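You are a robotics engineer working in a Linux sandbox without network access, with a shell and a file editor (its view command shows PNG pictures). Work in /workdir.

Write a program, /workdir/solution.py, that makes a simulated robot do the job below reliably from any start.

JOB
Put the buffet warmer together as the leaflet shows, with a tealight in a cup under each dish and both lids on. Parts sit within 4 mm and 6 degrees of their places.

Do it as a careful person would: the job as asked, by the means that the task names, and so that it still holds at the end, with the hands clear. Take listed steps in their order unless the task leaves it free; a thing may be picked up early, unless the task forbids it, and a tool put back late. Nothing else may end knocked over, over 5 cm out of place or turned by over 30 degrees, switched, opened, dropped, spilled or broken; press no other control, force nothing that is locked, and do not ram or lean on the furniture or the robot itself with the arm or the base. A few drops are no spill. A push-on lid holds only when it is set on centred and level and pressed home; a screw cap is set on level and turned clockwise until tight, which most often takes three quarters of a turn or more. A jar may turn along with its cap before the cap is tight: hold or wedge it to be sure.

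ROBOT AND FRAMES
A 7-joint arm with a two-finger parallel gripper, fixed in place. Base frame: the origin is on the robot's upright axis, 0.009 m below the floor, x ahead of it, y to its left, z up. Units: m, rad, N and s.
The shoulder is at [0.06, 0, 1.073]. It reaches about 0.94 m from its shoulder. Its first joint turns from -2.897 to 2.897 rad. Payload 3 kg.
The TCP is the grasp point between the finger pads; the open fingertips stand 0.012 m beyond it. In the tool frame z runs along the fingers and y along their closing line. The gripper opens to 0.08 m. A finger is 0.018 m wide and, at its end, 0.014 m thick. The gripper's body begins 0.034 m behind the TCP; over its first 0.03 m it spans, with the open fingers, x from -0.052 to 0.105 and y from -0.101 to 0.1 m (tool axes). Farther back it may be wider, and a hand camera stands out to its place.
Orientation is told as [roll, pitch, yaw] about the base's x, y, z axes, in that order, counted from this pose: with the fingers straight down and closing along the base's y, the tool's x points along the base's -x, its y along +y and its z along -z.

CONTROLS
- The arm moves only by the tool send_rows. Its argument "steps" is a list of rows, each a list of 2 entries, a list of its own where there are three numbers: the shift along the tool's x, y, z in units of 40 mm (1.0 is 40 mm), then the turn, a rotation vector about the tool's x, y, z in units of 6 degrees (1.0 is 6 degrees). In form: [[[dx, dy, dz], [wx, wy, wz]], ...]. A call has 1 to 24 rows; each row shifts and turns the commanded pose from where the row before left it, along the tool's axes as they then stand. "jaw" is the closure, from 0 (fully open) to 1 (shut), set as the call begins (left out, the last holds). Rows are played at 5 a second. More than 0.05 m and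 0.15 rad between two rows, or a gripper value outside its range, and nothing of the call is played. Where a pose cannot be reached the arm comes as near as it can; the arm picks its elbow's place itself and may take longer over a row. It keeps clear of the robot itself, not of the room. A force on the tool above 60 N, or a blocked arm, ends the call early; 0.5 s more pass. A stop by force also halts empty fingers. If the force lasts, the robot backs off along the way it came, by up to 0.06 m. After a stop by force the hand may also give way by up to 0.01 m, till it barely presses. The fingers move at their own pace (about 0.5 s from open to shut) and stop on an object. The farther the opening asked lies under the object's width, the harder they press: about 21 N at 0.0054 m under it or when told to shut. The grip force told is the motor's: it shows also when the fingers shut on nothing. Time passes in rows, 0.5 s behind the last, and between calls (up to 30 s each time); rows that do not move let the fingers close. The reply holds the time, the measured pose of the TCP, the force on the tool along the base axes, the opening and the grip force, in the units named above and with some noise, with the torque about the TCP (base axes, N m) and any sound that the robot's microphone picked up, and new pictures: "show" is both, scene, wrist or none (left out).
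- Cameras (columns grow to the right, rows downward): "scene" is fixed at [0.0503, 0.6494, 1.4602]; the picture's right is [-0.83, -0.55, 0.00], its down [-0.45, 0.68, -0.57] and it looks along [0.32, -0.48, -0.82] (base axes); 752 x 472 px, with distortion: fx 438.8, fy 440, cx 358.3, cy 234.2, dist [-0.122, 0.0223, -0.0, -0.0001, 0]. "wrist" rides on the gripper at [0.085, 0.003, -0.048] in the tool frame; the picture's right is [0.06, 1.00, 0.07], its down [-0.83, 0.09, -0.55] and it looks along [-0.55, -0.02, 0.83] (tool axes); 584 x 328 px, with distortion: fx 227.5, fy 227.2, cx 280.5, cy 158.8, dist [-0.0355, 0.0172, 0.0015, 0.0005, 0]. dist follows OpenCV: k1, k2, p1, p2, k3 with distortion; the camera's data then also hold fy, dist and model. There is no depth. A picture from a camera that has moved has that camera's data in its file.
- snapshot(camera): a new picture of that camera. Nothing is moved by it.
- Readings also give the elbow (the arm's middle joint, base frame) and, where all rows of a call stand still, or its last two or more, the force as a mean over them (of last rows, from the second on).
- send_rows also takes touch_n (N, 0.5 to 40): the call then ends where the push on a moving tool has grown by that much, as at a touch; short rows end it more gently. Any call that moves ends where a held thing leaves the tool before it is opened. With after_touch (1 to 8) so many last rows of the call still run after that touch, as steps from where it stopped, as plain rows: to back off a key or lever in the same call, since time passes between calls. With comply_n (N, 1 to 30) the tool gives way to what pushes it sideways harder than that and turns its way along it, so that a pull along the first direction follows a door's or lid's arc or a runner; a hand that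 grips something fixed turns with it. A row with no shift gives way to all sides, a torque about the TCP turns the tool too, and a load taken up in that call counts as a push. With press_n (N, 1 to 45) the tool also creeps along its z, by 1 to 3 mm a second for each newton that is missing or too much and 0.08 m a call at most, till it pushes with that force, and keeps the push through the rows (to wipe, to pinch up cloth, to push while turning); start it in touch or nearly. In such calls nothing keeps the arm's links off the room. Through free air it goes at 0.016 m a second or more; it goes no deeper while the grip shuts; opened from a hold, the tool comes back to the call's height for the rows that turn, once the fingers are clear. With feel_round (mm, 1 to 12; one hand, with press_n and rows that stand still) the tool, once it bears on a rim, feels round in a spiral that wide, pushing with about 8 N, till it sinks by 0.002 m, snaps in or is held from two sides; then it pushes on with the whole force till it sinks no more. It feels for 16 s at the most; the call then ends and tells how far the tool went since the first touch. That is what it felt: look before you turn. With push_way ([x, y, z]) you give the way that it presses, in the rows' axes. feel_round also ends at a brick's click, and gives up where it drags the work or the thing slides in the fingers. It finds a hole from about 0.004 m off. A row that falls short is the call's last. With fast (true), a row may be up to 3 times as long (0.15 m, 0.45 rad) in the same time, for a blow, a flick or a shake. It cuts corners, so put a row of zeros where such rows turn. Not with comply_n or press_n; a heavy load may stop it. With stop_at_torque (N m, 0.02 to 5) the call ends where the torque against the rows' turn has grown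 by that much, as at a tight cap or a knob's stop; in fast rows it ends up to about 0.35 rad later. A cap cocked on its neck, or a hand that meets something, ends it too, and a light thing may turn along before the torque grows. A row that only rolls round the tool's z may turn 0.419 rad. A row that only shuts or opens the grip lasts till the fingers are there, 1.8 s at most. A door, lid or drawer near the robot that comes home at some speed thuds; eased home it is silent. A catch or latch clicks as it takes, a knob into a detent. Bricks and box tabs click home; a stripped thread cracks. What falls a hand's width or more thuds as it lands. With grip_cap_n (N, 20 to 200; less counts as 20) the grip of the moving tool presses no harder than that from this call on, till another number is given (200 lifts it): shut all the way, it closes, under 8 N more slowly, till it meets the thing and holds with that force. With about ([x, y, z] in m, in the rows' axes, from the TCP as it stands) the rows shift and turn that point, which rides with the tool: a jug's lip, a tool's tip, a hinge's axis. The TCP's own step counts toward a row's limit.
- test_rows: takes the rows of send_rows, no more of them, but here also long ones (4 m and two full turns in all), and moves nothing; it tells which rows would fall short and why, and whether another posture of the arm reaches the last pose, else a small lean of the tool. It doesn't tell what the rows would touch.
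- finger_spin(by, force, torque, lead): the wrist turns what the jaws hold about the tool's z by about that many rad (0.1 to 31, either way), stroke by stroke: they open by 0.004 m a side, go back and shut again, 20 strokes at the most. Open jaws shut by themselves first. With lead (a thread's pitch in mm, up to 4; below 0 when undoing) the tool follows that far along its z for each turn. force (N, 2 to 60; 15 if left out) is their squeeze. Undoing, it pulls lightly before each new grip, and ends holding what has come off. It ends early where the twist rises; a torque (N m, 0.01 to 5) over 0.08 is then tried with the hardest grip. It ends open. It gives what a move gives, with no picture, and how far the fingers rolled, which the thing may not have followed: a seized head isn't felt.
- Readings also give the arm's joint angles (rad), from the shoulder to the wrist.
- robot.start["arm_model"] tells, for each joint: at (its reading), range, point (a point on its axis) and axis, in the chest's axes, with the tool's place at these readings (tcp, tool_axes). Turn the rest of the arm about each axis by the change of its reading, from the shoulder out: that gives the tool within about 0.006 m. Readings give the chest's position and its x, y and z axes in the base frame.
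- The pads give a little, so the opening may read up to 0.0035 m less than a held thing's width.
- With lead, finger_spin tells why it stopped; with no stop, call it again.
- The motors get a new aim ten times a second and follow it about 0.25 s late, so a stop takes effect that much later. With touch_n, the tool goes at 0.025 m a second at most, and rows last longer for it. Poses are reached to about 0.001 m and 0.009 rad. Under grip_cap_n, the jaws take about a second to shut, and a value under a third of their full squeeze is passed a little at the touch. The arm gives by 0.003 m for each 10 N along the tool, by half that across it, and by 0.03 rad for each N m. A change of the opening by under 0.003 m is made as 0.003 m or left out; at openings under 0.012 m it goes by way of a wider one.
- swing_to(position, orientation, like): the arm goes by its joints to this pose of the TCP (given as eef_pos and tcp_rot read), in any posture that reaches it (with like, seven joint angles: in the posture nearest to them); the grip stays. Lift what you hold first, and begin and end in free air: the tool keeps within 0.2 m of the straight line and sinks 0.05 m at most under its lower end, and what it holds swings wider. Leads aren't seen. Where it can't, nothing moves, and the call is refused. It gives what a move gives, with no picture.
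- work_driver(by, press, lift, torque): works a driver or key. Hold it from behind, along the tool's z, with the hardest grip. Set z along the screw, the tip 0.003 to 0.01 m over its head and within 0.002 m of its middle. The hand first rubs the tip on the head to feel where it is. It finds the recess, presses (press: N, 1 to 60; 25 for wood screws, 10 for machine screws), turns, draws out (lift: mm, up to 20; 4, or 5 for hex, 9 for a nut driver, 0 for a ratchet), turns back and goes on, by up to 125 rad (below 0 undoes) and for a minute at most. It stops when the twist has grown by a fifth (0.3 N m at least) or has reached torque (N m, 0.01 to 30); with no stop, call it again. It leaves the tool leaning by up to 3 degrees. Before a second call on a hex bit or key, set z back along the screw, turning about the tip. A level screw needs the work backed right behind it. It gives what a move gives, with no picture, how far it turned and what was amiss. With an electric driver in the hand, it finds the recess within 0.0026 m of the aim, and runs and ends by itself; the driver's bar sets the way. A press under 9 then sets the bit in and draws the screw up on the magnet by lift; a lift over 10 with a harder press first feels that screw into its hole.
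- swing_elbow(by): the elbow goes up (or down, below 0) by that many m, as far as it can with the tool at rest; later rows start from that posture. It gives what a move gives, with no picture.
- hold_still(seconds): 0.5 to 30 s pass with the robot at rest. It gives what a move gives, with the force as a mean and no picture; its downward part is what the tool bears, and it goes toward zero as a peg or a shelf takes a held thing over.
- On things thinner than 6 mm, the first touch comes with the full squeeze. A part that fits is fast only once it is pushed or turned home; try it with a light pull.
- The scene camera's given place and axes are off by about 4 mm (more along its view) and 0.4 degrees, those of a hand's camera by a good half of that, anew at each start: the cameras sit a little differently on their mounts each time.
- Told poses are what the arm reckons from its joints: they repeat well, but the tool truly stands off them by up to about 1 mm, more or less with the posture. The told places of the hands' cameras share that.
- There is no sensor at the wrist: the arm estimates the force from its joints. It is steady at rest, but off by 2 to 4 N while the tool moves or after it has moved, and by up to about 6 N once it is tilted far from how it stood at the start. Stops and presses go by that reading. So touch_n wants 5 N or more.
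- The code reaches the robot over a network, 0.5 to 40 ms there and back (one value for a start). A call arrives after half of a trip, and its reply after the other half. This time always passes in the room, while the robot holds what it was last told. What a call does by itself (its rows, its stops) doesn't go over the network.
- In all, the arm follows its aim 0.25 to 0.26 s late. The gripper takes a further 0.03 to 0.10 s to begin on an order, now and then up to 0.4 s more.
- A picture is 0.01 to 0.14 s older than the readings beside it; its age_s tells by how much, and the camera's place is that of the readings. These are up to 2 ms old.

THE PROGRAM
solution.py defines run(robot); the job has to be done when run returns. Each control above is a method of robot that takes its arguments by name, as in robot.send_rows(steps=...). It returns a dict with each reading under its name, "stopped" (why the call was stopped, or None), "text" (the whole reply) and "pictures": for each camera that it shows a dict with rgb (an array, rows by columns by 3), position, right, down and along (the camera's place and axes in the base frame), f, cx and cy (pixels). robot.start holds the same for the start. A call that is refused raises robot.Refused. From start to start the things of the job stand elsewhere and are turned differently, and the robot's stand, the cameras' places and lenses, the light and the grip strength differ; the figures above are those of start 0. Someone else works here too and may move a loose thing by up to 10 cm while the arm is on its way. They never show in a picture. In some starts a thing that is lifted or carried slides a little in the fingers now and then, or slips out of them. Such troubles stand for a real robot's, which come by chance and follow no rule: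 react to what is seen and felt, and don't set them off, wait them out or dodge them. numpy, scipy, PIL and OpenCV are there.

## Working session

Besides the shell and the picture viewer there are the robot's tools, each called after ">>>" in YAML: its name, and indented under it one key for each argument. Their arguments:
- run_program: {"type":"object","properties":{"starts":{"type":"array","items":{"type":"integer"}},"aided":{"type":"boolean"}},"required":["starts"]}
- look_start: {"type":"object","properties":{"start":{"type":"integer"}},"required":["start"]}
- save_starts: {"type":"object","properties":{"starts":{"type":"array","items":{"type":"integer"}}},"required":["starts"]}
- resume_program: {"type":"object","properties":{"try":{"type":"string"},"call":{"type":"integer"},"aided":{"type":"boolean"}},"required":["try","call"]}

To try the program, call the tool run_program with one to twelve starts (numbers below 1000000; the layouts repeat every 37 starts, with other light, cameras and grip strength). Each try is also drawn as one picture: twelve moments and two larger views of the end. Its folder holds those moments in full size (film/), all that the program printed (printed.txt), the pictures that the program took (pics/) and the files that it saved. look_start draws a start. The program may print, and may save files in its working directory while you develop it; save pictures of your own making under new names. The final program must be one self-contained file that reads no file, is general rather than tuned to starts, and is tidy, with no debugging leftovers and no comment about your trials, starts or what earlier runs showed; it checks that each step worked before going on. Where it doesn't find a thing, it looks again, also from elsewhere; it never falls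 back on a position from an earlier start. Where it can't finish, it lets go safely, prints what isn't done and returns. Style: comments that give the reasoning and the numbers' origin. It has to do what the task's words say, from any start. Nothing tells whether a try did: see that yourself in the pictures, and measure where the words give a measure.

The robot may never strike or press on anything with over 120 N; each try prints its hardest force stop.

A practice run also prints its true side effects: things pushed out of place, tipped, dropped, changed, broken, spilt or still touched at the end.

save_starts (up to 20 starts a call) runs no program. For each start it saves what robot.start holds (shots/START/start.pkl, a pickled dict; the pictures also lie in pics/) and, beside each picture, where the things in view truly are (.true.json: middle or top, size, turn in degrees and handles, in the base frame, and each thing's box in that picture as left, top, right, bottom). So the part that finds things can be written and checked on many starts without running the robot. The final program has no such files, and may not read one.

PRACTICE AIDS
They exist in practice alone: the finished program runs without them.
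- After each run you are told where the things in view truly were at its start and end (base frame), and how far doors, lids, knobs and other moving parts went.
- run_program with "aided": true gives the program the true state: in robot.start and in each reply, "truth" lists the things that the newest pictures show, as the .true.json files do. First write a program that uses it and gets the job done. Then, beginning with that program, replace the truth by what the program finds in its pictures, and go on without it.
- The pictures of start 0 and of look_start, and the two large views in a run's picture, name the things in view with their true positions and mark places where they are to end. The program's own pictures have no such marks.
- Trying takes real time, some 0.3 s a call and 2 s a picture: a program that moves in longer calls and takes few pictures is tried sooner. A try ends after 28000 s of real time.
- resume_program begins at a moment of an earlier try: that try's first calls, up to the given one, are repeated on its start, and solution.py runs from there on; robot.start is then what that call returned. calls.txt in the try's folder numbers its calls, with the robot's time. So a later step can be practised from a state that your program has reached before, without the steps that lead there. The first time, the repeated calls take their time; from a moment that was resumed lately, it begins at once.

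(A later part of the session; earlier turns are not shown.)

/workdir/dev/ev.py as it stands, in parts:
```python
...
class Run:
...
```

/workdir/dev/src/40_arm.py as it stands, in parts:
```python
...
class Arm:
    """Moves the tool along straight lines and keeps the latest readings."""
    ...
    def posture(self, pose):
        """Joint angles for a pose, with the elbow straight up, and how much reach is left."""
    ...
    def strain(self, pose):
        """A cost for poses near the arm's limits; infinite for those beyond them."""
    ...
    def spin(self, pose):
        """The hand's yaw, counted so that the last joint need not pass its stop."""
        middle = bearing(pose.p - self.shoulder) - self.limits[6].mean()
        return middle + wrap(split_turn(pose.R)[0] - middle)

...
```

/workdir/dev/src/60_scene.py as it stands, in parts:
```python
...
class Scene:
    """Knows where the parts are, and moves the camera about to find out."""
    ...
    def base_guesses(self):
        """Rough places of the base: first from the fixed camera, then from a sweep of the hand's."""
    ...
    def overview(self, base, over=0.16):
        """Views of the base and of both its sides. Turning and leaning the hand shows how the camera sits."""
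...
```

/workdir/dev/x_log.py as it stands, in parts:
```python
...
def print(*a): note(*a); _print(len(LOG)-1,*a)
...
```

>>> run_program:
  starts: [88,89,90,91,92,93,111,112,113,114,115,116]
  aided: true

```text
start 88: the program ran to its end; ended at 847 s after 470 calls; force stops 0; side effects: none; picture: runs/033_start88/film.png
truly, at the start (base frame, m): warmer base middle [0.443, 0.543, 0.757], turned -49.0 degrees; top frame middle [0.306, 0.437, 0.758], turned -50.0 degrees; side panel middle [0.623, 0.378, 0.805], turned 136.0 degrees; burner cup middle [0.588, 0.286, 0.759], turned 73.0 degrees; tealight middle [0.568, 0.337, 0.763], turned 16.0 degrees; small steel dish middle [0.133, 0.575, 0.777], turned -118.0 degrees; small steel lid middle [0.225, 0.674, 0.769], turned -139.0 degrees; side panel middle [0.656, 0.413, 0.805], turned 136.0 degrees; burner cup middle [0.656, 0.211, 0.752], turned 112.0 degrees; tealight middle [0.714, 0.286, 0.756], turned -29.0 degrees; small steel dish middle [0.029, 0.685, 0.777], turned 146.0 degrees; small steel lid middle [0.187, 0.81, 0.769], turned -157.0 degrees; slotted board middle [0.589, 0.343, 0.756], turned -44.0 degrees
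truly, at the end (base frame, m): warmer base middle [0.443, 0.543, 0.757], turned -49.0 degrees; top frame middle [0.443, 0.543, 0.862], turned -49.0 degrees; side panel middle [0.366, 0.633, 0.805], turned -139.0 degrees; small steel dish middle [0.406, 0.586, 0.829], turned 131.0 degrees; small steel lid middle [0.478, 0.502, 0.864], turned 131.0 degrees; side panel middle [0.521, 0.455, 0.805], turned -139.0 degrees; small steel dish middle [0.478, 0.501, 0.829], turned 131.0 degrees; small steel lid middle [0.407, 0.585, 0.864], turned 131.0 degrees; serving board middle [0.136, 0.677, 0.748], turned -47.0 degrees; buffet warmer leaflet middle [0.625, 0.742, 0.877], turned -46.0 degrees
78 Setback: the part slipped out of the fingers.
317 Setback: the part slipped out of the fingers.
467 The buffet warmer is complete.
470 c -1,-0,z16 -1,0,z16|t -1,0,z25 -1,-0,z25|p 0,1,z63 -1,1,z63|f 0,0,z121|d -1,0,z87 -1,-1,z87|l -1,-0,z124 0,0,z124

start 89: the program ran to its end; ended at 987 s after 555 calls; force stops 0; side effects: none; picture: runs/033_start89/film.png
truly, at the start (base frame, m): warmer base middle [0.545, 0.344, 0.745], turned -54.0 degrees; top frame middle [0.412, 0.271, 0.747], turned -53.0 degrees; side panel middle [0.697, 0.142, 0.791], turned 116.0 degrees; burner cup middle [0.567, 0.141, 0.748], turned -174.0 degrees; tealight middle [0.659, -0.031, 0.744], turned -74.0 degrees; small steel dish middle [0.308, 0.722, 0.764], turned -172.0 degrees; small steel lid middle [0.176, 0.642, 0.756], turned 26.0 degrees; side panel middle [0.766, 0.157, 0.791], turned 123.0 degrees; burner cup middle [0.588, 0.048, 0.748], turned -21.0 degrees; tealight middle [0.835, -0.026, 0.744], turned 9.0 degrees; small steel dish middle [0.375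, 0.565, 0.764], turned 70.0 degrees; small steel lid middle [0.231, 0.462, 0.756], turned 84.0 degrees; serving board middle [0.28, 0.564, 0.737], turned -56.0 degrees
truly, at the end (base frame, m): warmer base middle [0.544, 0.345, 0.745], turned -54.0 degrees; top frame middle [0.545, 0.346, 0.847], turned -54.0 degrees; side panel middle [0.611, 0.252, 0.792], turned -144.0 degrees; burner cup middle [0.576, 0.301, 0.749], turned -167.0 degrees; tealight middle [0.513, 0.388, 0.756], turned -15.0 degrees; small steel dish middle [0.574, 0.302, 0.815], turned 125.0 degrees; small steel lid middle [0.574, 0.302, 0.849], turned -55.0 degrees; side panel middle [0.478, 0.438, 0.792], turned -144.0 degrees; burner cup middle [0.513, 0.387, 0.749], turned -14.0 degrees; tealight middle [0.576, 0.301, 0.756], turned -43.0 degrees; small steel dish middle [0.514, 0.387, 0.815], turned 126.0 degrees; small steel lid middle [0.513, 0.388, 0.849], turned 125.0 degrees; slotted board middle [0.67, 0.111, 0.744], turned -63.0 degrees; buffet warmer leaflet middle [0.746, 0.542, 0.865], turned -41.0 degrees
146 Setback: the part slipped out of the fingers.
246 Setback: the part slipped out of the fingers.
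505 Setback: the part slipped out of the fingers.
552 The buffet warmer is complete.
555 c 1,0,z17 1,-0,z17|t 1,0,z24 1,0,z24|p 0,-0,z63 1,1,z63|f -0,1,z121|d -1,-1,z87 2,0,z87|l -1,-1,z123 1,0,z123

start 90: the program ran to its end; ended at 556 s after 352 calls; force stops 0; side effects: none; picture: runs/033_start90/film.png
truly, at the start (base frame, m): warmer base middle [0.619, 0.535, 0.755], turned 132.0 degrees; top frame middle [0.473, 0.422, 0.757], turned -56.0 degrees; side panel middle [0.767, 0.311, 0.803], turned -80.0 degrees; burner cup middle [0.614, 0.285, 0.758], turned -36.0 degrees; tealight middle [0.697, 0.29, 0.762], turned -92.0 degrees; small steel dish middle [0.36, 0.838, 0.775], turned -51.0 degrees; small steel lid middle [0.225, 0.772, 0.767], turned 157.0 degrees; side panel middle [0.791, 0.336, 0.803], turned 119.0 degrees; burner cup middle [0.706, 0.155, 0.75], turned 13.0 degrees; tealight middle [0.832, 0.241, 0.759], turned -18.0 degrees; small steel dish middle [0.453, 0.727, 0.775], turned 116.0 degrees; small steel lid middle [0.318, 0.657, 0.767], turned -47.0 degrees; serving board middle [0.349, 0.743, 0.747], turned -51.0 degrees
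truly, at the end (base frame, m): warmer base middle [0.619, 0.535, 0.755], turned 132.0 degrees; top frame middle [0.473, 0.422, 0.757], turned -56.0 degrees; side panel middle [0.699, 0.448, 0.804], turned -138.0 degrees; burner cup middle [0.657, 0.494, 0.759], turned -78.0 degrees; tealight middle [0.582, 0.576, 0.767], turned -57.0 degrees; side panel middle [0.733, 0.321, 0.763], turned 119.0 degrees; burner cup middle [0.583, 0.577, 0.759], turned 114.0 degrees; tealight middle [0.656, 0.495, 0.767], turned -76.0 degrees; small steel lid middle [0.318, 0.657, 0.767], turned -47.0 degrees; slotted board middle [0.723, 0.29, 0.754], turned -64.0 degrees; buffet warmer leaflet middle [0.836, 0.671, 0.875], turned -45.0 degrees
251 Setback: the hand's aim is out of reach.
259 Setback: the hand's aim is out of reach.
264 Setback: the hand's aim is out of reach.
269 Setback: the hand's aim is out of reach.
274 Setback: the hand's aim is out of reach.
279 Setback: the hand's aim is out of reach.
284 Setback: the hand's aim is out of reach.
289 Setback: the hand's aim is out of reach.
294 Setback: the hand's aim is out of reach.
299 Setback: the hand's aim is out of reach.
304 Setback: the hand's aim is out of reach.
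309 Setback: the hand's aim is out of reach.
314 Setback: the hand's aim is out of reach.
319 Setback: the hand's aim is out of reach.
324 Setback: the hand's aim is out of reach.
329 Setback: the hand's aim is out of reach.
334 Setback: the hand's aim is out of reach.
339 Setback: the hand's aim is out of reach.
344 Setback: the hand's aim is out of reach.
349 Setback: the hand's aim is out of reach.
349 Stopped, because there were too many setbacks. Not done: 1 x panel, 1 x frame, 2 x dish, 2 x lid.
352 c -1,-1,z18 0,-1,z18|t 0,0,z26 0,-1,z26|p -1,-1,z64 -118,58,z22t102|f 14,184,z16|d 344,-10,z34 199,-5,z34|l 385,134,z26 237,142,z26

start 91: the program ran to its end; ended at 969 s after 569 calls; force stops 0; side effects: none; picture: runs/033_start91/film.png
truly, at the start (base frame, m): warmer base middle [0.488, 0.48, 0.756], turned -59.0 degrees; top frame middle [0.338, 0.386, 0.758], turned -53.0 degrees; side panel middle [0.642, 0.249, 0.802], turned -18.0 degrees; burner cup middle [0.502, 0.206, 0.759], turned -26.0 degrees; tealight middle [0.71, 0.162, 0.755], turned -45.0 degrees; small steel dish middle [0.215, 0.832, 0.775], turned -102.0 degrees; small steel lid middle [0.09, 0.657, 0.767], turned -178.0 degrees; side panel middle [0.675, 0.287, 0.802], turned 132.0 degrees; burner cup middle [0.589, 0.143, 0.759], turned 130.0 degrees; tealight middle [0.609, 0.355, 0.759], turned 145.0 degrees; small steel dish middle [0.287, 0.665, 0.775], turned 158.0 degrees; small steel lid middle [0.176, 0.532, 0.767], turned 54.0 degrees; slotted board middle [0.606, 0.225, 0.755], turned -48.0 degrees
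truly, at the end (base frame, m): warmer base middle [0.487, 0.48, 0.756], turned -58.0 degrees; top frame middle [0.488, 0.481, 0.858], turned -58.0 degrees; side panel middle [0.548, 0.383, 0.803], turned 32.0 degrees; burner cup middle [0.515, 0.436, 0.76], turned -19.0 degrees; small steel dish middle [0.46, 0.528, 0.826], turned -58.0 degrees; small steel lid middle [0.516, 0.435, 0.859], turned 122.0 degrees; side panel middle [0.427, 0.577, 0.803], turned -148.0 degrees; burner cup middle [0.46, 0.526, 0.76], turned 125.0 degrees; small steel dish middle [0.517, 0.435, 0.826], turned 122.0 degrees; small steel lid middle [0.461, 0.528, 0.859], turned -57.0 degrees; serving board middle [0.191, 0.664, 0.747], turned -48.0 degrees; buffet warmer leaflet middle [0.665, 0.71, 0.876], turned -56.0 degrees
505 Setback: the lid does not yet sit right.
566 The buffet warmer is complete.
569 c -1,0,z17 0,1,z17|t -2,1,z25 -1,2,z25|p 0,0,z63 0,1,z63|f -0,1,z122|d -2,3,z88 1,2,z88|l 0,1,z123 -1,3,z123

start 92: the program ran to its end; ended at 782 s after 450 calls; force stops 1, the hardest at 60 N; side effects: none; picture: runs/033_start92/film.png
truly, at the start (base frame, m): warmer base middle [0.511, 0.477, 0.745], turned -46.0 degrees; top frame middle [0.403, 0.345, 0.747], turned -45.0 degrees; side panel middle [0.679, 0.25, 0.792], turned 118.0 degrees; burner cup middle [0.797, 0.194, 0.74], turned -168.0 degrees; tealight middle [0.592, 0.296, 0.749], turned 52.0 degrees; small steel dish middle [0.243, 0.768, 0.764], turned 143.0 degrees; small steel lid middle [0.341, 0.647, 0.756], turned -79.0 degrees; side panel middle [0.734, 0.288, 0.792], turned 103.0 degrees; burner cup middle [0.637, 0.22, 0.748], turned 146.0 degrees; tealight middle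 [0.71, 0.151, 0.748], turned -33.0 degrees; small steel dish middle [0.254, 0.528, 0.764], turned 52.0 degrees; small steel lid middle [0.158, 0.648, 0.756], turned -83.0 degrees; slotted board middle [0.659, 0.236, 0.744], turned -49.0 degrees
truly, at the end (base frame, m): warmer base middle [0.511, 0.477, 0.745], turned -46.0 degrees; top frame middle [0.511, 0.478, 0.849], turned -46.0 degrees; side panel middle [0.43, 0.562, 0.793], turned -136.0 degrees; small steel dish middle [0.472, 0.517, 0.817], turned 134.0 degrees; small steel lid middle [0.549, 0.439, 0.851], turned -46.0 degrees; side panel middle [0.593, 0.393, 0.793], turned 44.0 degrees; small steel dish middle [0.549, 0.438, 0.817], turned -46.0 degrees; small steel lid middle [0.473, 0.517, 0.851], turned -45.0 degrees; serving board middle [0.254, 0.649, 0.736], turned -44.0 degrees; buffet warmer leaflet middle [0.719, 0.656, 0.865], turned -48.0 degrees
447 The buffet warmer is complete.
450 c 1,0,z18 -0,0,z18|t 0,-0,z25 0,-0,z25|p -0,1,z63 0,1,z63|f -1,1,z122|d -1,-0,z88 -0,0,z88|l -1,1,z124 -0,0,z124

start 93: the program ran to its end; ended at 1276 s after 532 calls; force stops 0; side effects: none; picture: runs/033_start93/film.png
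truly, at the start (base frame, m): warmer base middle [0.586, 0.429, 0.75], turned -56.0 degrees; top frame middle [0.451, 0.314, 0.752], turned -45.0 degrees; side panel middle [0.744, 0.202, 0.796], turned 132.0 degrees; burner cup middle [0.571, 0.18, 0.751], turned -87.0 degrees; tealight middle [0.822, 0.141, 0.749], turned -18.0 degrees; small steel dish middle [0.207, 0.694, 0.769], turned 115.0 degrees; small steel lid middle [0.345, 0.718, 0.761], turned 115.0 degrees; side panel middle [0.765, 0.212, 0.796], turned 131.0 degrees; burner cup middle [0.682, 0.052, 0.752], turned 0.0 degrees; tealight middle [0.747, 0.089, 0.753], turned -21.0 degrees; small steel dish middle [0.437, 0.584, 0.769], turned 105.0 degrees; small steel lid middle [0.288, 0.529, 0.761], turned -152.0 degrees; serving board middle [0.342, 0.627, 0.742], turned -62.0 degrees
truly, at the end (base frame, m): warmer base middle [0.586, 0.429, 0.75], turned -56.0 degrees; top frame middle [0.451, 0.314, 0.752], turned -45.0 degrees; side panel middle [0.65, 0.335, 0.797], turned -146.0 degrees; burner cup middle [0.557, 0.473, 0.754], turned 33.0 degrees; tealight middle [0.557, 0.473, 0.761], turned 96.0 degrees; small steel dish middle [0.207, 0.694, 0.769], turned 115.0 degrees; small steel lid middle [0.345, 0.718, 0.761], turned 115.0 degrees; side panel middle [0.82, 0.258, 0.743], turned 129.0 degrees; burner cup middle [0.615, 0.386, 0.754], turned 83.0 degrees; tealight middle [0.616, 0.385, 0.761], turned 67.0 degrees; small steel dish middle [0.437, 0.584, 0.769], turned 105.0 degrees; small steel lid middle [0.288, 0.529, 0.761], turned -152.0 degrees; slotted board middle [0.695, 0.169, 0.749], turned -51.0 degrees; buffet warmer leaflet middle [0.822, 0.506, 0.87], turned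 -55.0 degrees
44 Setback: the part slipped out of the fingers.
212 Setback: the part slipped out of the fingers.
258 Setback: the panel cannot be gripped where it is.
273 Setback: the panel cannot be gripped where it is.
289 Setback: the panel cannot be gripped where it is.
305 Setback: the panel cannot be gripped where it is.
321 Setback: the panel cannot be gripped where it is.
337 Setback: the panel cannot be gripped where it is.
353 Setback: the panel cannot be gripped where it is.
369 Setback: the panel cannot be gripped where it is.
385 Setback: the panel cannot be gripped where it is.
401 Setback: the panel cannot be gripped where it is.
417 Setback: the panel cannot be gripped where it is.
433 Setback: the panel cannot be gripped where it is.
449 Setback: the panel cannot be gripped where it is.
465 Setback: the panel cannot be gripped where it is.
481 Setback: the panel cannot be gripped where it is.
497 Setback: the panel cannot be gripped where it is.
513 Setback: the panel cannot be gripped where it is.
529 Setback: the panel cannot be gripped where it is.
529 Stopped, because there were too many setbacks. Not done: 1 x panel, 1 x frame, 2 x dish, 2 x lid.
532 c 0,1,z17 -1,-0,z17|t 0,1,z25 0,0,z25|p -0,0,z63 159,98,z5t95|f 20,-176,z15|d -378,-166,z33 -159,-37,z33|l -321,-38,z25 -196,-191,z25

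start 111: the program ran to its end; ended at 784 s after 433 calls; force stops 0; side effects: none; picture: runs/033_start111/film.png
truly, at the start (base frame, m): warmer base middle [0.691, 0.434, 0.763], turned -55.0 degrees; top frame middle [0.548, 0.332, 0.764], turned -49.0 degrees; side panel middle [0.82, 0.205, 0.811], turned 123.0 degrees; burner cup middle [0.689, 0.145, 0.765], turned -16.0 degrees; tealight middle [0.762, 0.183, 0.769], turned -140.0 degrees; small steel dish middle [0.407, 0.769, 0.782], turned 46.0 degrees; small steel lid middle [0.326, 0.633, 0.773], turned 140.0 degrees; side panel middle [0.835, 0.227, 0.811], turned 122.0 degrees; burner cup middle [0.727, 0.094, 0.765], turned -95.0 degrees; tealight middle [0.809, 0.119, 0.769], turned 62.0 degrees; small steel dish middle [0.513, 0.646, 0.782], turned -108.0 degrees; small steel lid middle [0.424, 0.534, 0.773], turned -12.0 degrees
truly, at the end (base frame, m): warmer base middle [0.691, 0.434, 0.763], turned -55.0 degrees; top frame middle [0.691, 0.434, 0.87], turned -55.0 degrees; side panel middle [0.622, 0.533, 0.812], turned -145.0 degrees; burner cup middle [0.723, 0.387, 0.766], turned -14.0 degrees; tealight middle [0.66, 0.481, 0.774], turned -140.0 degrees; small steel dish middle [0.723, 0.387, 0.837], turned -55.0 degrees; small steel lid middle [0.657, 0.481, 0.872], turned 125.0 degrees; side panel middle [0.761, 0.334, 0.812], turned -145.0 degrees; burner cup middle [0.659, 0.481, 0.766], turned -59.0 degrees; small steel dish middle [0.657, 0.481, 0.837], turned -55.0 degrees; small steel lid middle [0.723, 0.387, 0.872], turned -55.0 degrees; slotted board middle [0.778, 0.177, 0.761], turned -57.0 degrees; buffet warmer leaflet middle [0.937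, 0.584, 0.882], turned -50.0 degrees
76 Setback: the part slipped out of the fingers.
182 Setback: the part slipped out of the fingers.
430 The buffet warmer is complete.
433 c 0,-1,z17 -0,1,z17|t 0,2,z25 -1,0,z25|p 0,0,z63 1,-0,z63|f 0,0,z122|d 0,-1,z89 -1,-1,z89|l -1,-1,z124 0,-1,z124

start 112: the program ran to its end; ended at 826 s after 467 calls; force stops 0; side effects: none; picture: runs/033_start112/film.png
truly, at the start (base frame, m): warmer base middle [0.422, 0.577, 0.751], turned -42.0 degrees; top frame middle [0.31, 0.436, 0.753], turned -35.0 degrees; side panel middle [0.621, 0.392, 0.798], turned 150.0 degrees; burner cup middle [0.532, 0.308, 0.754], turned 34.0 degrees; tealight middle [0.59, 0.339, 0.758], turned 152.0 degrees; small steel dish middle [0.098, 0.783, 0.771], turned 6.0 degrees; small steel lid middle [0.005, 0.664, 0.763], turned 156.0 degrees; side panel middle [0.658, 0.408, 0.798], turned 163.0 degrees; burner cup middle [0.61, 0.235, 0.754], turned 130.0 degrees; tealight middle [0.634, 0.297, 0.758], turned 45.0 degrees; small steel dish middle [0.215, 0.708, 0.771], turned 157.0 degrees; small steel lid middle [0.092, 0.577, 0.763], turned -38.0 degrees; slotted board middle [0.598, 0.35, 0.75], turned -30.0 degrees
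truly, at the end (base frame, m): warmer base middle [0.422, 0.577, 0.751], turned -42.0 degrees; top frame middle [0.422, 0.577, 0.855], turned -42.0 degrees; side panel middle [0.335, 0.654, 0.799], turned -132.0 degrees; burner cup middle [0.381, 0.613, 0.755], turned 78.0 degrees; tealight middle [0.462, 0.539, 0.762], turned 138.0 degrees; small steel dish middle [0.463, 0.541, 0.822], turned -42.0 degrees; small steel lid middle [0.382, 0.613, 0.856], turned 139.0 degrees; side panel middle [0.509, 0.5, 0.799], turned -132.0 degrees; burner cup middle [0.463, 0.54, 0.755], turned 152.0 degrees; tealight middle [0.382, 0.612, 0.762], turned 17.0 degrees; small steel dish middle [0.383, 0.614, 0.822], turned 138.0 degrees; small steel lid middle [0.463, 0.541, 0.856], turned -42.0 degrees; serving board middle [0.105, 0.692, 0.743], turned -44.0 degrees; buffet warmer leaflet middle [0.667, 0.694, 0.871], turned -50.0 degrees
33 Setback: the cup has been moved.
464 The buffet warmer is complete.
467 c -0,-1,z17 1,-0,z17|t 1,-1,z24 1,-1,z24|p 0,-1,z63 -0,1,z63|f 0,0,z122|d 0,1,z87 1,1,z87|l 1,-0,z123 0,1,z123

start 113: the program ran to its end; ended at 749 s after 428 calls; force stops 0; side effects: none; picture: runs/033_start113/film.png
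truly, at the start (base frame, m): warmer base middle [0.536, 0.436, 0.76], turned -56.0 degrees; top frame middle [0.413, 0.312, 0.762], turned -51.0 degrees; side panel middle [0.682, 0.221, 0.809], turned 170.0 degrees; burner cup middle [0.59, 0.196, 0.763], turned -26.0 degrees; tealight middle [0.76, 0.099, 0.759], turned -172.0 degrees; small steel dish middle [0.223, 0.703, 0.78], turned 134.0 degrees; small steel lid middle [0.072, 0.612, 0.771], turned -169.0 degrees; side panel middle [0.711, 0.261, 0.809], turned 145.0 degrees; burner cup middle [0.632, 0.098, 0.763], turned 26.0 degrees; tealight middle [0.64, 0.183, 0.767], turned 40.0 degrees; small steel dish middle [0.335, 0.582, 0.78], turned -156.0 degrees; small steel lid middle [0.197, 0.47, 0.771], turned 127.0 degrees; serving board middle [0.222, 0.582, 0.751], turned -48.0 degrees
truly, at the end (base frame, m): warmer base middle [0.536, 0.436, 0.76], turned -56.0 degrees; top frame middle [0.536, 0.436, 0.867], turned -57.0 degrees; side panel middle [0.602, 0.335, 0.81], turned -146.0 degrees; small steel dish middle [0.506, 0.482, 0.834], turned 123.0 degrees; small steel lid middle [0.566, 0.389, 0.869], turned 124.0 degrees; side panel middle [0.469, 0.536, 0.81], turned -146.0 degrees; small steel dish middle [0.565, 0.389, 0.834], turned 124.0 degrees; small steel lid middle [0.506, 0.483, 0.869], turned 122.0 degrees; serving board middle [0.222, 0.582, 0.751], turned -48.0 degrees; buffet warmer leaflet middle [0.73, 0.578, 0.88], turned -53.0 degrees
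425 The buffet warmer is complete.
428 c -0,-1,z17 1,0,z17|t -0,-0,z25 -0,-1,z25|p -0,-2,z64 0,0,z64|f 0,0,z121|d 1,1,z88 -1,-2,z88|l -1,-1,z123 1,1,z123

start 114: the program ran to its end; ended at 770 s after 429 calls; force stops 0; side effects: none; picture: runs/033_start114/film.png
truly, at the start (base frame, m): warmer base middle [0.526, 0.47, 0.754], turned -67.0 degrees; top frame middle [0.399, 0.34, 0.756], turned -57.0 degrees; side panel middle [0.678, 0.23, 0.803], turned 152.0 degrees; burner cup middle [0.516, 0.196, 0.757], turned -142.0 degrees; tealight middle [0.575, 0.224, 0.761], turned 144.0 degrees; small steel dish middle [0.234, 0.768, 0.774], turned 52.0 degrees; small steel lid middle [0.125, 0.667, 0.766], turned -169.0 degrees; side panel middle [0.706, 0.269, 0.803], turned 129.0 degrees; burner cup middle [0.641, 0.059, 0.749], turned -51.0 degrees; tealight middle [0.765, 0.16, 0.753], turned -16.0 degrees; small steel dish middle [0.35, 0.685, 0.774], turned 140.0 degrees; small steel lid middle [0.236, 0.583, 0.766], turned 144.0 degrees; slotted board middle [0.628, 0.206, 0.753], turned -51.0 degrees
truly, at the end (base frame, m): warmer base middle [0.526, 0.47, 0.754], turned -67.0 degrees; top frame middle [0.526, 0.47, 0.863], turned -67.0 degrees; side panel middle [0.574, 0.358, 0.804], turned -157.0 degrees; burner cup middle [0.548, 0.418, 0.758], turned -116.0 degrees; small steel dish middle [0.549, 0.418, 0.829], turned -66.0 degrees; small steel lid middle [0.504, 0.522, 0.864], turned 113.0 degrees; side panel middle [0.479, 0.583, 0.804], turned -157.0 degrees; burner cup middle [0.504, 0.523, 0.758], turned -4.0 degrees; small steel dish middle [0.505, 0.522, 0.829], turned 113.0 degrees; small steel lid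 middle [0.549, 0.418, 0.864], turned 114.0 degrees; serving board middle [0.236, 0.676, 0.745], turned -42.0 degrees; buffet warmer leaflet middle [0.8, 0.58, 0.874], turned -56.0 degrees
33 Setback: the cup has been moved.
426 The buffet warmer is complete.
429 c -0,-0,z17 -1,0,z17|t -0,-1,z25 0,-1,z25|p 0,0,z63 -1,1,z63|f 0,0,z122|d 0,1,z88 1,1,z88|l 0,0,z123 0,1,z123

start 115: the program ran to its end; ended at 40 s after 24 calls; force stops 0; side effects: none; picture: runs/033_start115/film.png
truly, at the start (base frame, m): warmer base middle [0.556, 0.573, 0.754], turned -49.0 degrees; top frame middle [0.427, 0.445, 0.755], turned -57.0 degrees; side panel middle [0.711, 0.361, 0.801], turned 129.0 degrees; burner cup middle [0.826, 0.278, 0.748], turned 6.0 degrees; tealight middle [0.666, 0.362, 0.76], turned 150.0 degrees; small steel dish middle [0.153, 0.737, 0.773], turned 169.0 degrees; small steel lid middle [0.262, 0.632, 0.765], turned 140.0 degrees; side panel middle [0.749, 0.392, 0.801], turned 129.0 degrees; burner cup middle [0.584, 0.305, 0.756], turned 98.0 degrees; tealight middle [0.712, 0.189, 0.752], turned 72.0 degrees; small steel dish middle [0.283, 0.816, 0.773], turned 51.0 degrees; small steel lid middle [0.383, 0.722, 0.765], turned -51.0 degrees; serving board middle [0.288, 0.73, 0.744], turned -51.0 degrees
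truly, at the end (base frame, m): warmer base middle [0.556, 0.573, 0.754], turned -49.0 degrees; top frame middle [0.427, 0.445, 0.755], turned -57.0 degrees; side panel middle [0.711, 0.361, 0.801], turned 129.0 degrees; burner cup middle [0.826, 0.278, 0.748], turned 6.0 degrees; tealight middle [0.666, 0.362, 0.76], turned 150.0 degrees; small steel dish middle [0.153, 0.737, 0.773], turned 169.0 degrees; small steel lid middle [0.262, 0.632, 0.765], turned 140.0 degrees; side panel middle [0.749, 0.392, 0.801], turned 129.0 degrees; burner cup middle [0.584, 0.305, 0.756], turned 98.0 degrees; tealight middle [0.712, 0.189, 0.752], turned 72.0 degrees; small steel dish middle [0.283, 0.816, 0.773], turned 51.0 degrees; small steel lid middle [0.383, 0.722, 0.765], turned -51.0 degrees
2 Setback: the hand's aim is out of reach.
3 Setback: the hand's aim is out of reach.
4 Setback: the hand's aim is out of reach.
5 Setback: the hand's aim is out of reach.
6 Setback: the hand's aim is out of reach.
7 Setback: the hand's aim is out of reach.
8 Setback: the hand's aim is out of reach.
9 Setback: the hand's aim is out of reach.
10 Setback: the hand's aim is out of reach.
11 Setback: the hand's aim is out of reach.
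12 Setback: the hand's aim is out of reach.
13 Setback: the hand's aim is out of reach.
14 Setback: the hand's aim is out of reach.
15 Setback: the hand's aim is out of reach.
16 Setback: the hand's aim is out of reach.
17 Setback: the hand's aim is out of reach.
18 Setback: the hand's aim is out of reach.
19 Setback: the hand's aim is out of reach.
20 Setback: the hand's aim is out of reach.
21 Setback: the hand's aim is out of reach.
21 Stopped, because there were too many setbacks. Not done: 2 x cup, 2 x tealight, 2 x panel, 1 x frame, 2 x dish, 2 x lid.
24 c 344,10,z8 165,-155,z16|t 176,-55,z20 336,-134,z12|p 142,-22,z62 144,27,z62|f 12,-181,z15|d -332,-197,z34 -307,-47,z34|l -182,-183,z26 -170,-33,z26

start 116: the program ran to its end; ended at 862 s after 471 calls; force stops 0; side effects: none; picture: runs/033_start116/film.png
truly, at the start (base frame, m): warmer base middle [0.521, 0.58, 0.758], turned -46.0 degrees; top frame middle [0.378, 0.45, 0.759], turned -44.0 degrees; side panel middle [0.676, 0.352, 0.804], turned -22.0 degrees; burner cup middle [0.521, 0.319, 0.76], turned -116.0 degrees; tealight middle [0.761, 0.269, 0.756], turned 79.0 degrees; small steel dish middle [0.239, 0.646, 0.776], turned 112.0 degrees; small steel lid middle [0.247, 0.843, 0.768], turned -74.0 degrees; side panel middle [0.712, 0.382, 0.804], turned 129.0 degrees; burner cup middle [0.597, 0.252, 0.76], turned 116.0 degrees; tealight middle [0.659, 0.255, 0.764], turned 32.0 degrees; small steel dish middle [0.353, 0.723, 0.776], turned -149.0 degrees; small steel lid middle [0.129, 0.756, 0.768], turned -60.0 degrees; slotted board middle [0.639, 0.322, 0.756], turned -51.0 degrees
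truly, at the end (base frame, m): warmer base middle [0.522, 0.58, 0.758], turned -46.0 degrees; top frame middle [0.522, 0.579, 0.86], turned -46.0 degrees; side panel middle [0.602, 0.498, 0.805], turned 44.0 degrees; small steel dish middle [0.483, 0.617, 0.828], turned 135.0 degrees; small steel lid middle [0.559, 0.541, 0.861], turned -45.0 degrees; side panel middle [0.442, 0.663, 0.805], turned -136.0 degrees; small steel dish middle [0.559, 0.54, 0.828], turned 135.0 degrees; small steel lid middle [0.484, 0.618, 0.861], turned -45.0 degrees; serving board middle [0.242, 0.752, 0.749], turned -51.0 degrees; buffet warmer leaflet middle [0.74, 0.62, 0.878], turned -49.0 degrees
57 Setback: the cup cannot be made out.
72 Setback: the cup cannot be made out.
468 The buffet warmer is complete.
471 c 1,0,z17 -1,0,z17|t -1,0,z24 -1,-0,z24|p -0,1,z64 -0,0,z64|f 1,-1,z122|d 0,-2,z88 1,-1,z88|l 0,-0,z123 0,-1,z123
```

```bash
cd /workdir/dev; python3 - <<'E'
from ev import *
def show(run,ns,txt=()):
    LOG,EV=pickle.load(open(f'/workdir/runs/{run}/log.pkl','rb'))
    for n in ns:
        r=LOG[n][2]
        print(n,LOG[n][0],len(LOG[n][1].get('steps',[])),r['eef_pos'],r['tcp_rot'],r['contact_force'],r['gripper_width'],r['joint angles'],(r['stopped'] or '')[:90])
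        if n in txt: print('   TEXT',r['text'][:500])
show('033_start115',range(0,5),(2,))
show('033_start90',range(240,265),(251,259))
E
cd ../runs; awk '$1>=200 && $1<=262' 033_start90/notes.txt | cut -c1-190; grep -n -B6 -A6 "60 N\|above" 033_start92/notes.txt | cut -c1-190
```

```text
0 start 0 [0.1932, 0.5027, 1.0838] [0.0, 0.0, 0.002] [0.0, 0.0, 0.0] 0.08 [1.297, -0.091, 0.016, 2.143, 0.0, 1.089, 1.309] 
1 send_rows 24 [-0.0318, 0.3314, 1.054] [0.002, -0.002, -0.299] [1.8, 0.9, -0.4] 0.08 [1.489, -0.665, 0.335, 2.707, 0.23, 1.082, 1.946] 
2 send_rows 1 [-0.0318, 0.3313, 1.054] [0.0, 0.0, -0.297] [0.8, 0.8, -0.5] 0.08 [1.489, -0.665, 0.333, 2.707, 0.23, 1.084, 1.944] 
   TEXT clock: 3.9
eef_pos: [-0.0318, 0.3313, 1.054]
tcp_rot: [0.0, 0.0, -0.297]
contact_force: [0.8, 0.8, -0.5]
mean force: [0.78, 0.87, -0.56]
wrist_torque: [-0.16, 0.13, 0.08]
gripper_width: 0.08
grasp_force: 0.1
joint angles: [1.489, -0.665, 0.333, 2.707, 0.23, 1.084, 1.944]
elbow: [0.0219, -0.131, 1.37]
joints allow a turn about the tool's z of: [0.0, -6.283]
chest position: [0.0001, -0.0001, 1.073]
chest axes: [[1.0, 0.0, 0.0], [0.0, 1.0, 0.0], [0.0, 0.0, 1.0]]
3 send_rows 17 [-0.0318, 0.3314, 1.054] [0.0, 0.0, -0.297] [0.9, 0.8, -0.4] 0.08 [1.489, -0.665, 0.333, 2.707, 0.23, 1.084, 1.944] 
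4 send_rows 17 [-0.0318, 0.3314, 1.054] [0.0, 0.0, -0.297] [0.9, 0.9, -0.5] 0.08 [1.489, -0.665, 0.333, 2.707, 0.23, 1.084, 1.944] 
240 send_rows 2 [0.7916, 0.3376, 0.8729] [-0.002, -0.094, -1.065] [-1.5, 2.3, 0.9] 0.017 [0.639, 1.276, -0.545, 0.611, 0.438, 1.323, 1.417] 
241 send_rows 2 [0.7906, 0.3366, 0.8728] [-0.002, -0.093, -1.065] [-1.6, 2.6, 0.0] 0.017 [0.653, 1.255, -0.546, 0.654, 0.44, 1.306, 1.408] 
242 send_rows 2 [0.7908, 0.3375, 0.8731] [-0.002, -0.094, -1.065] [-1.3, 0.6, 0.2] 0.017 [0.649, 1.262, -0.546, 0.639, 0.44, 1.312, 1.412] 
243 send_rows 2 [0.7917, 0.3373, 0.8729] [-0.002, -0.094, -1.065] [-2.4, 2.1, -1.7] 0.017 [0.639, 1.274, -0.543, 0.613, 0.438, 1.323, 1.415] 
244 send_rows 2 [0.7918, 0.3373, 0.8729] [-0.002, -0.094, -1.065] [-2.4, 2.2, -1.8] 0.017 [0.639, 1.274, -0.543, 0.613, 0.438, 1.323, 1.415] 
245 send_rows 2 [0.7909, 0.3374, 0.8727] [-0.002, -0.094, -1.065] [-1.4, 2.9, -0.5] 0.017 [0.648, 1.262, -0.545, 0.639, 0.438, 1.312, 1.412] 
246 send_rows 16 [0.7911, 0.3361, 0.831] [0.004, -0.086, -1.073] [-2.5, 2.5, 1.5] 0.017 [0.642, 1.314, -0.527, 0.648, 0.447, 1.246, 1.419] 
247 send_rows 6 [0.7911, 0.3361, 0.8311] [0.004, -0.086, -1.073] [-2.2, 3.2, 1.5] 0.0029 [0.642, 1.314, -0.527, 0.648, 0.447, 1.246, 1.419] 
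248 send_rows 6 [0.7914, 0.3363, 0.8559] [0.004, -0.087, -1.073] [0.4, -0.9, -2.7] 0.0029 [0.648, 1.271, -0.529, 0.665, 0.438, 1.272, 1.415] 
249 send_rows 2 [0.7913, 0.3363, 0.8557] [0.004, -0.086, -1.073] [0.5, -0.9, -2.8] 0.0029 [0.648, 1.271, -0.529, 0.665, 0.438, 1.272, 1.415] 
250 send_rows 6 [0.7885, 0.3353, 0.9608] [0.002, -0.086, -1.073] [0.4, 2.9, -0.1] 0.0029 [0.574, 1.239, -0.51, 0.421, 0.394, 1.52, 1.452] 
251 send_rows 22 [0.7576, 0.3787, 0.9614] [-0.002, -0.085, -0.813] [-2.4, 1.3, -0.7] 0.0029 [0.576, 1.41, -1.049, 0.108, 0.953, 1.655, 1.288] 
   TEXT clock: 446.5
eef_pos: [0.7576, 0.3787, 0.9614]
tcp_rot: [-0.002, -0.085, -0.813]
contact_force: [-2.4, 1.3, -0.7]
wrist_torque: [-0.16, -0.33, 0.21]
gripper_width: 0.0029
grasp_force: 33.3
joint angles: [0.576, 1.41, -1.049, 0.108, 0.953, 1.655, 1.288]
elbow: [0.366, 0.1138, 1.0829]
out of reach, approached as far as the arm can: row 4 (row 4: joint 4 at its end (1 is at the shoulder); short by 0.019 m and 0.087 rad)
joints allow a turn about the tool's z of: [0.698, -4.887]
chest position: [-0.
252 send_rows 6 [0.7738, 0.3516, 0.9091] [-0.005, -0.082, -0.964] [-1.1, 3.3, 0.5] 0.0029 [0.545, 1.51, -1.534, 0.108, 1.445, 1.618, 1.396] 
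253 send_rows 24 [0.775, 0.3509, 0.8366] [-0.005, -0.082, -0.964] [-2.0, 1.4, -0.6] 0.0029 [0.543, 1.618, -1.635, 0.11, 1.557, 1.522, 1.401] 
254 send_rows 24 [0.7753, 0.351, 0.831] [-0.005, -0.086, -0.963] [-2.0, 0.3, 1.6] 0.0029 [0.548, 1.627, -1.627, 0.117, 1.546, 1.513, 1.398] stopped in row 5: the force on the tool changed by as much as was asked; the commanded pos
255 send_rows 4 [0.7743, 0.351, 0.831] [-0.005, -0.086, -0.963] [-1.5, 2.3, 2.0] 0.0128 [0.541, 1.625, -1.627, 0.103, 1.546, 1.513, 1.405] 
256 send_rows 6 [0.7753, 0.3512, 0.8707] [-0.005, -0.086, -0.963] [-2.5, 1.7, -1.8] 0.0128 [0.539, 1.567, -1.609, 0.101, 1.524, 1.569, 1.401] 
257 send_rows 8 [0.7749, 0.3502, 0.9739] [-0.004, -0.084, -0.97] [-2.0, 1.6, 1.2] 0.0128 [0.628, 1.422, -1.578, 0.248, 1.459, 1.702, 1.337] 
258 send_rows 3 [0.7751, 0.3499, 0.9739] [-0.004, -0.084, -0.97] [-1.7, 1.4, 1.8] 0.0798 [0.628, 1.422, -1.578, 0.248, 1.459, 1.702, 1.337] 
259 send_rows 4 [0.761, 0.3596, 0.9775] [-0.007, -0.051, -0.857] [-0.7, 1.4, 1.6] 0.0798 [0.552, 1.417, -1.639, 0.105, 1.571, 1.724, 1.295] 
   TEXT clock: 462.6
eef_pos: [0.761, 0.3596, 0.9775]
tcp_rot: [-0.007, -0.051, -0.857]
contact_force: [-0.7, 1.4, 1.6]
wrist_torque: [-0.12, -0.02, 0.15]
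gripper_width: 0.0798
grasp_force: 0.1
joint angles: [0.552, 1.417, -1.639, 0.105, 1.571, 1.724, 1.295]
elbow: [0.368, 0.0929, 1.1269]
out of reach, approached as far as the arm can: row 2 (row 2: joint 4 at its end (1 is at the shoulder); short by 0.015 m and 0.122 rad)
joints allow a turn about the tool's z of: [0.698, -4.887]
chest position: [-0.0,
260 send_rows 2 [0.761, 0.3595, 0.9774] [-0.007, -0.051, -0.859] [-0.7, 1.3, 1.5] 0.0798 [0.552, 1.417, -1.639, 0.106, 1.571, 1.724, 1.295] 
261 send_rows 3 [0.761, 0.3595, 0.9775] [-0.007, -0.051, -0.859] [-0.6, 1.2, 1.5] 0.0798 [0.552, 1.417, -1.639, 0.106, 1.571, 1.724, 1.295] 
262 send_rows 4 [0.7465, 0.3872, 0.9836] [-0.002, -0.004, -1.14] [-0.9, 2.3, 0.4] 0.0798 [0.604, 1.407, -1.597, 0.148, 1.569, 1.738, 1.592] 
263 send_rows 2 [0.7464, 0.3874, 0.9835] [-0.002, -0.004, -1.14] [-0.9, 2.3, 0.4] 0.0798 [0.604, 1.407, -1.597, 0.148, 1.569, 1.738, 1.592] 
264 send_rows 10 [0.7448, 0.3832, 0.9838] [-0.007, 0.004, -0.914] [-1.4, 1.8, -1.3] 0.0798 [0.578, 1.403, -1.574, 0.112, 1.559, 1.745, 1.379] 
207 track panel 2 0.83 [0.0, -0.0, -0.0] err [-0.5, 0.4, 0.1] tilt 2.0/2
207   seat panel [-0.4, -1.4, -0.1] tilt 2.0 yaw -0.1
211 track panel 2 0.88 [-0.0, -0.0, -0.2] err [-0.6, 0.5, -0.1] tilt 1.9/2
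211 PICK panel cost 0.09 [0.0, 0.0, 78.6] lean [0. 0. 0.] q [ 0.62  1.06  0.    1.03 -0.04  1.05 -0.1 ] ('base', 0)
215 track panel 1 0.76 [0.7, 0.6, 0.0] err [0.1, 1.0, -0.1] tilt 1.9/2
219   held 0.0029 32.9 [ 0.82   1.1   -0.349  1.012  0.314  1.07  -0.23 ]
230 track panel 2 0.92 [0.5, 0.4, -2.1] err [-0.6, 0.5, 0.0] tilt 0.3/0
235 track panel 2 0.87 [-0.0, 0.0, 0.0] err [0.0, 0.8, 0.5] tilt 0.1/0
235 PICK panel cost 1.28 [0.0, 0.0, 79.3] lean [-0. -5. -0.] q [ 0.45  1.27  0.    0.63 -0.09  1.23  1.55] ('base', 0)
239 track panel 1 0.74 [0.1, 0.3, 0.0] err [0.1, 1.2, 0.5] tilt 0.1/0
247   held 0.0029 32.5 [ 0.642  1.314 -0.527  0.648  0.447  1.246  1.419]
249   in hand panel [-0.6, 0.3, 0.1] [ 0.  -0.1  0. ] foot [-0.7, 0.3, 0.1] 0.0029 err [0.6, 0.7, 1.1] tilt 0.3/0 before err [-0.0, 1.2, 1.1] tilt 0.2/0
251 Setback: the hand's aim is out of reach.
254    send_rows stopped in row 5: the force on the tool changed by as much as was aske [0.7753, 0.351, 0.831] [-2.0, 0.3, 1.6] 0.0029
258 STOCK
259 Setback: the hand's aim is out of reach.
261 STOCK
1- 24 survey [-1.6, -0.4, -1.9, 2.2, 1.5, 0.8] scale 0.9609 table 0.7325 []
2- 29 track cup 2 0.85 [0.0, 0.1, -0.1] err [0.1, -0.0, 0.2] tilt 0.4/0
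3- 29 PICK cup cost 0.21 [0.0, 0.0, 14.4] lean [0. 0. 0.] q [ 0.26  1.14  0.    1.1  -0.01  0.89 -1.79] ('base', 0)
4- 33 track cup 1 0.96 [-0.1, -0.1, 0.0] err [-0.0, -0.1, 0.2] tilt 0.4/0
5: 37    send_rows stopped in row 1: the force on the tool passed its limit at 60 N (the  [0.7976, 0.1948, 0.7483] [1.6, 0.6, 2.9] 0.0441
6- 37   held 0.0441 27.0 [ 0.347  1.148 -0.138  1.1    0.148  0.895 -1.845]
7- 39   in hand cup [0.1, 0.4, 0.1] [-0.1 -0.4 -0. ] foot [-0.0, 0.5, 0.1] 0.0441 err [-0.4, -0.6, 0.8] tilt 0.3/0 before err [-0.0, -0.4, 0.9] tilt 0.4/0
8- 43   in hand cup [-0.2, -0.0, -0.0] [ 0.  -0.1  0. ] foot [-0.2, -0.0, -0.0] 0.0441 err [-0.3, 0.2, 0.7] tilt 0.2/0 before err [-0.5, 0.0, 0.7] tilt 0.3/0
9- 43 track base 1 0.88 [-0.2, 0.4, 0.1] err [-0.0, 0.4, 0.2] tilt 0.1/0
10- 46   down True [0.0, -0.2, 0.2] [1.1 0.8 2.7]
11- 55 track cup 2 0.83 [-0.0, -0.1, 0.1] err [0.4, 0.4, -0.1] tilt 0.7/0
```

```bash
cd /workdir/dev; python3 - <<'E'
from ev import *
import types
for run in ('033_start114','033_start115'):
    R=Run(run); st=R.LOG[0][2]; print(st['arm_model']['range'],st['joint angles'])
st=dict(st); st['pictures']={k:{**p,'rgb':np.array(Image.open(R.dir+f'/pics/000_{k}.png').convert('RGB'))} for k,p in st['pictures'].items()}
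arm=Arm(types.SimpleNamespace(start=st)); Sc=Scene(arm); g=next(Sc.base_guesses()); print(g.p,g.yaw)
def tr(goal,held=None): print('goal',goal.p,arm.spin(goal),arm.strain(goal),arm.posture(goal))
Sc.travel=tr; Sc.picture=lambda:None
print(arm.spin(arm.pose)); Sc.overview(g)
print(np.array(R.LOG[1][1]['steps'])[[0,5,-1]].reshape(-1,6))
R=Run('033_start92')
for n in range(33,39): r=R.LOG[n][2]; print(n,{k:v for k,v in R.LOG[n][1].items() if k!='steps'},len(R.LOG[n][1]['steps']),r['eef_pos'],r['contact_force'],r['gripper_width'],r['stopped'])
print(R.LOG[37][2]['text'])
E
```

```text
[[-2.86234, 2.86234], [-1.72788, 1.72788], [-2.86234, 2.86234], [0.10472, 3.03687], [-2.86234, 2.86234], [-0.57596, 3.12414], [-3.64774, 2.07694]] [0.422, -0.426, 0.0, 2.637, 0.0, 0.932, 0.422]
[[-2.86234, 2.86234], [-1.72788, 1.72788], [-2.86234, 2.86234], [0.10472, 3.03687], [-2.86234, 2.86234], [-0.57596, 3.12414], [-3.64774, 2.07694]] [1.297, -0.091, 0.016, 2.143, 0.0, 1.089, 1.309]
[-0.6032  0.2307  0.74  ] 0.7473473068922869
0.0019999999999997797
goal [-0.5357 -0.0523  0.9874] -0.9650416734924026 inf (array([-3.0542,  0.2369,  0.    ,  1.9833,  0.    ,  0.9215, -2.0891]), np.float64(0.195071493775676))
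goal [-0.5198 -0.0892  1.0174] -3.9650416734924026 inf (array([-2.9891,  0.1681,  0.    ,  1.9963,  0.    ,  0.9772,  0.9759]), np.float64(0.19826034827092187))
goal [-0.528  -0.054   1.0174] -4.733935345493451 inf (array([-3.0502,  0.1792,  0.    ,  1.981 ,  0.    ,  0.9814,  1.6838]), np.float64(0.19452477320770634))
goal [-0.5361  0.1423  0.9608] 1.206689672143284 inf (array([ 2.9652,  0.3398,  0.    ,  1.9024, -0.2994,  0.9684,  1.9376]), np.float64(0.1757383505098199))
goal [-0.5223  0.1254  1.0174] 2.3181436336871837 inf (array([2.9294, 0.1939, 0.    , 1.9607, 0.    , 0.987 , 0.6113]), np.float64(0.18960397836817422))
goal [-0.5119  0.2012  0.9304] 2.3181436336871837 0.8045163828539871 (array([2.7597, 0.5093, 0.    , 1.681 , 0.1539, 1.2734, 0.3724]), np.float64(0.12733100687065324))
goal [-0.2509  0.3433  1.0174] 2.3181436336871837 0.0 (array([ 2.3066, -0.1837,  0.    ,  2.4262,  0.    ,  0.8991, -0.0115]), np.float64(0.314723437471628))
goal [-0.3043  0.5071  1.0174] 3.8181436336871837 0.0 (array([ 2.1939,  0.2774,  0.    ,  1.8423,  0.    ,  1.0219, -1.6243]), np.float64(0.16193179265547453))
goal [-0.3546  0.4094  0.9874] 5.318143633687184 0.0 (array([ 2.3625,  0.1945,  0.    ,  2.0434,  0.    ,  0.9038, -2.9557]), np.float64(0.20998119044998187))
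goal [-0.5151  0.2002  0.9574] 5.318143633687184 inf (array([ 2.8065,  0.3081,  0.    ,  1.9641,  0.    ,  0.8694, -2.5117]), np.float64(0.1904169631926811))
goal [-0.5515  0.2787  0.9608] 3.8181436336871837 0.24386138986724432 (array([ 2.671 ,  0.4395,  0.    ,  1.7833,  0.3082,  0.8383, -1.345 ]), np.float64(0.14883957587165986))
[[ 0.7604 -0.5766  0.1004  0.      0.      0.3848]
 [ 0.6297 -0.7171  0.1004  0.      0.      0.3848]
 [-0.0045 -0.9543  0.1004  0.      0.      0.3848]]
33 {'show': 'wrist'} 2 [0.7969, 0.1942, 0.7851] [1.6, 1.3, 3.2] 0.06 None
34 {'touch_n': 8} 2 [0.7967, 0.1936, 0.7642] [2.0, 1.4, 1.1] 0.06 None
35 {} 2 [0.7966, 0.1937, 0.7643] [2.2, 1.3, 1.2] 0.06 None
36 {'touch_n': 6} 7 [0.7978, 0.1944, 0.7479] [0.3, 2.3, 3.0] 0.06 None
37 {'jaw': 1.0, 'grip_cap_n': 60} 6 [0.7976, 0.1948, 0.7483] [1.6, 0.6, 2.9] 0.0441 stopped in row 1: the force on the tool passed its limit at 60 N (the readings are from after the stop); the commanded pose is now the measured one
38 {} 6 [0.7977, 0.1951, 0.7742] [0.6, 1.6, -0.9] 0.0441 None
clock: 104.3
eef_pos: [0.7976, 0.1948, 0.7483]
tcp_rot: [-0.005, 0.01, 2.044]
contact_force: [1.6, 0.6, 2.9]
mean force: [0.03, 1.75, 5.17]
wrist_torque: [0.18, 0.07, -0.13]
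gripper_width: 0.0441
grasp_force: 27.0
joint angles: [0.347, 1.148, -0.138, 1.1, 0.148, 0.895, -1.845]
elbow: [0.3659, 0.099, 1.128]
joints allow a turn about the tool's z of: [4.189, -2.094]
chest position: [0.0001, 0.0, 1.073]
chest axes: [[1.0, 0.0, 0.0], [0.0, 1.0, 0.0], [0.0, 0.0, 1.0]]
stops so far: 1, the hardest at 60 N
stopped in row 1: the force on the tool passed its limit at 60 N (the readings are from after the stop); the commanded pose is now the measured one
```

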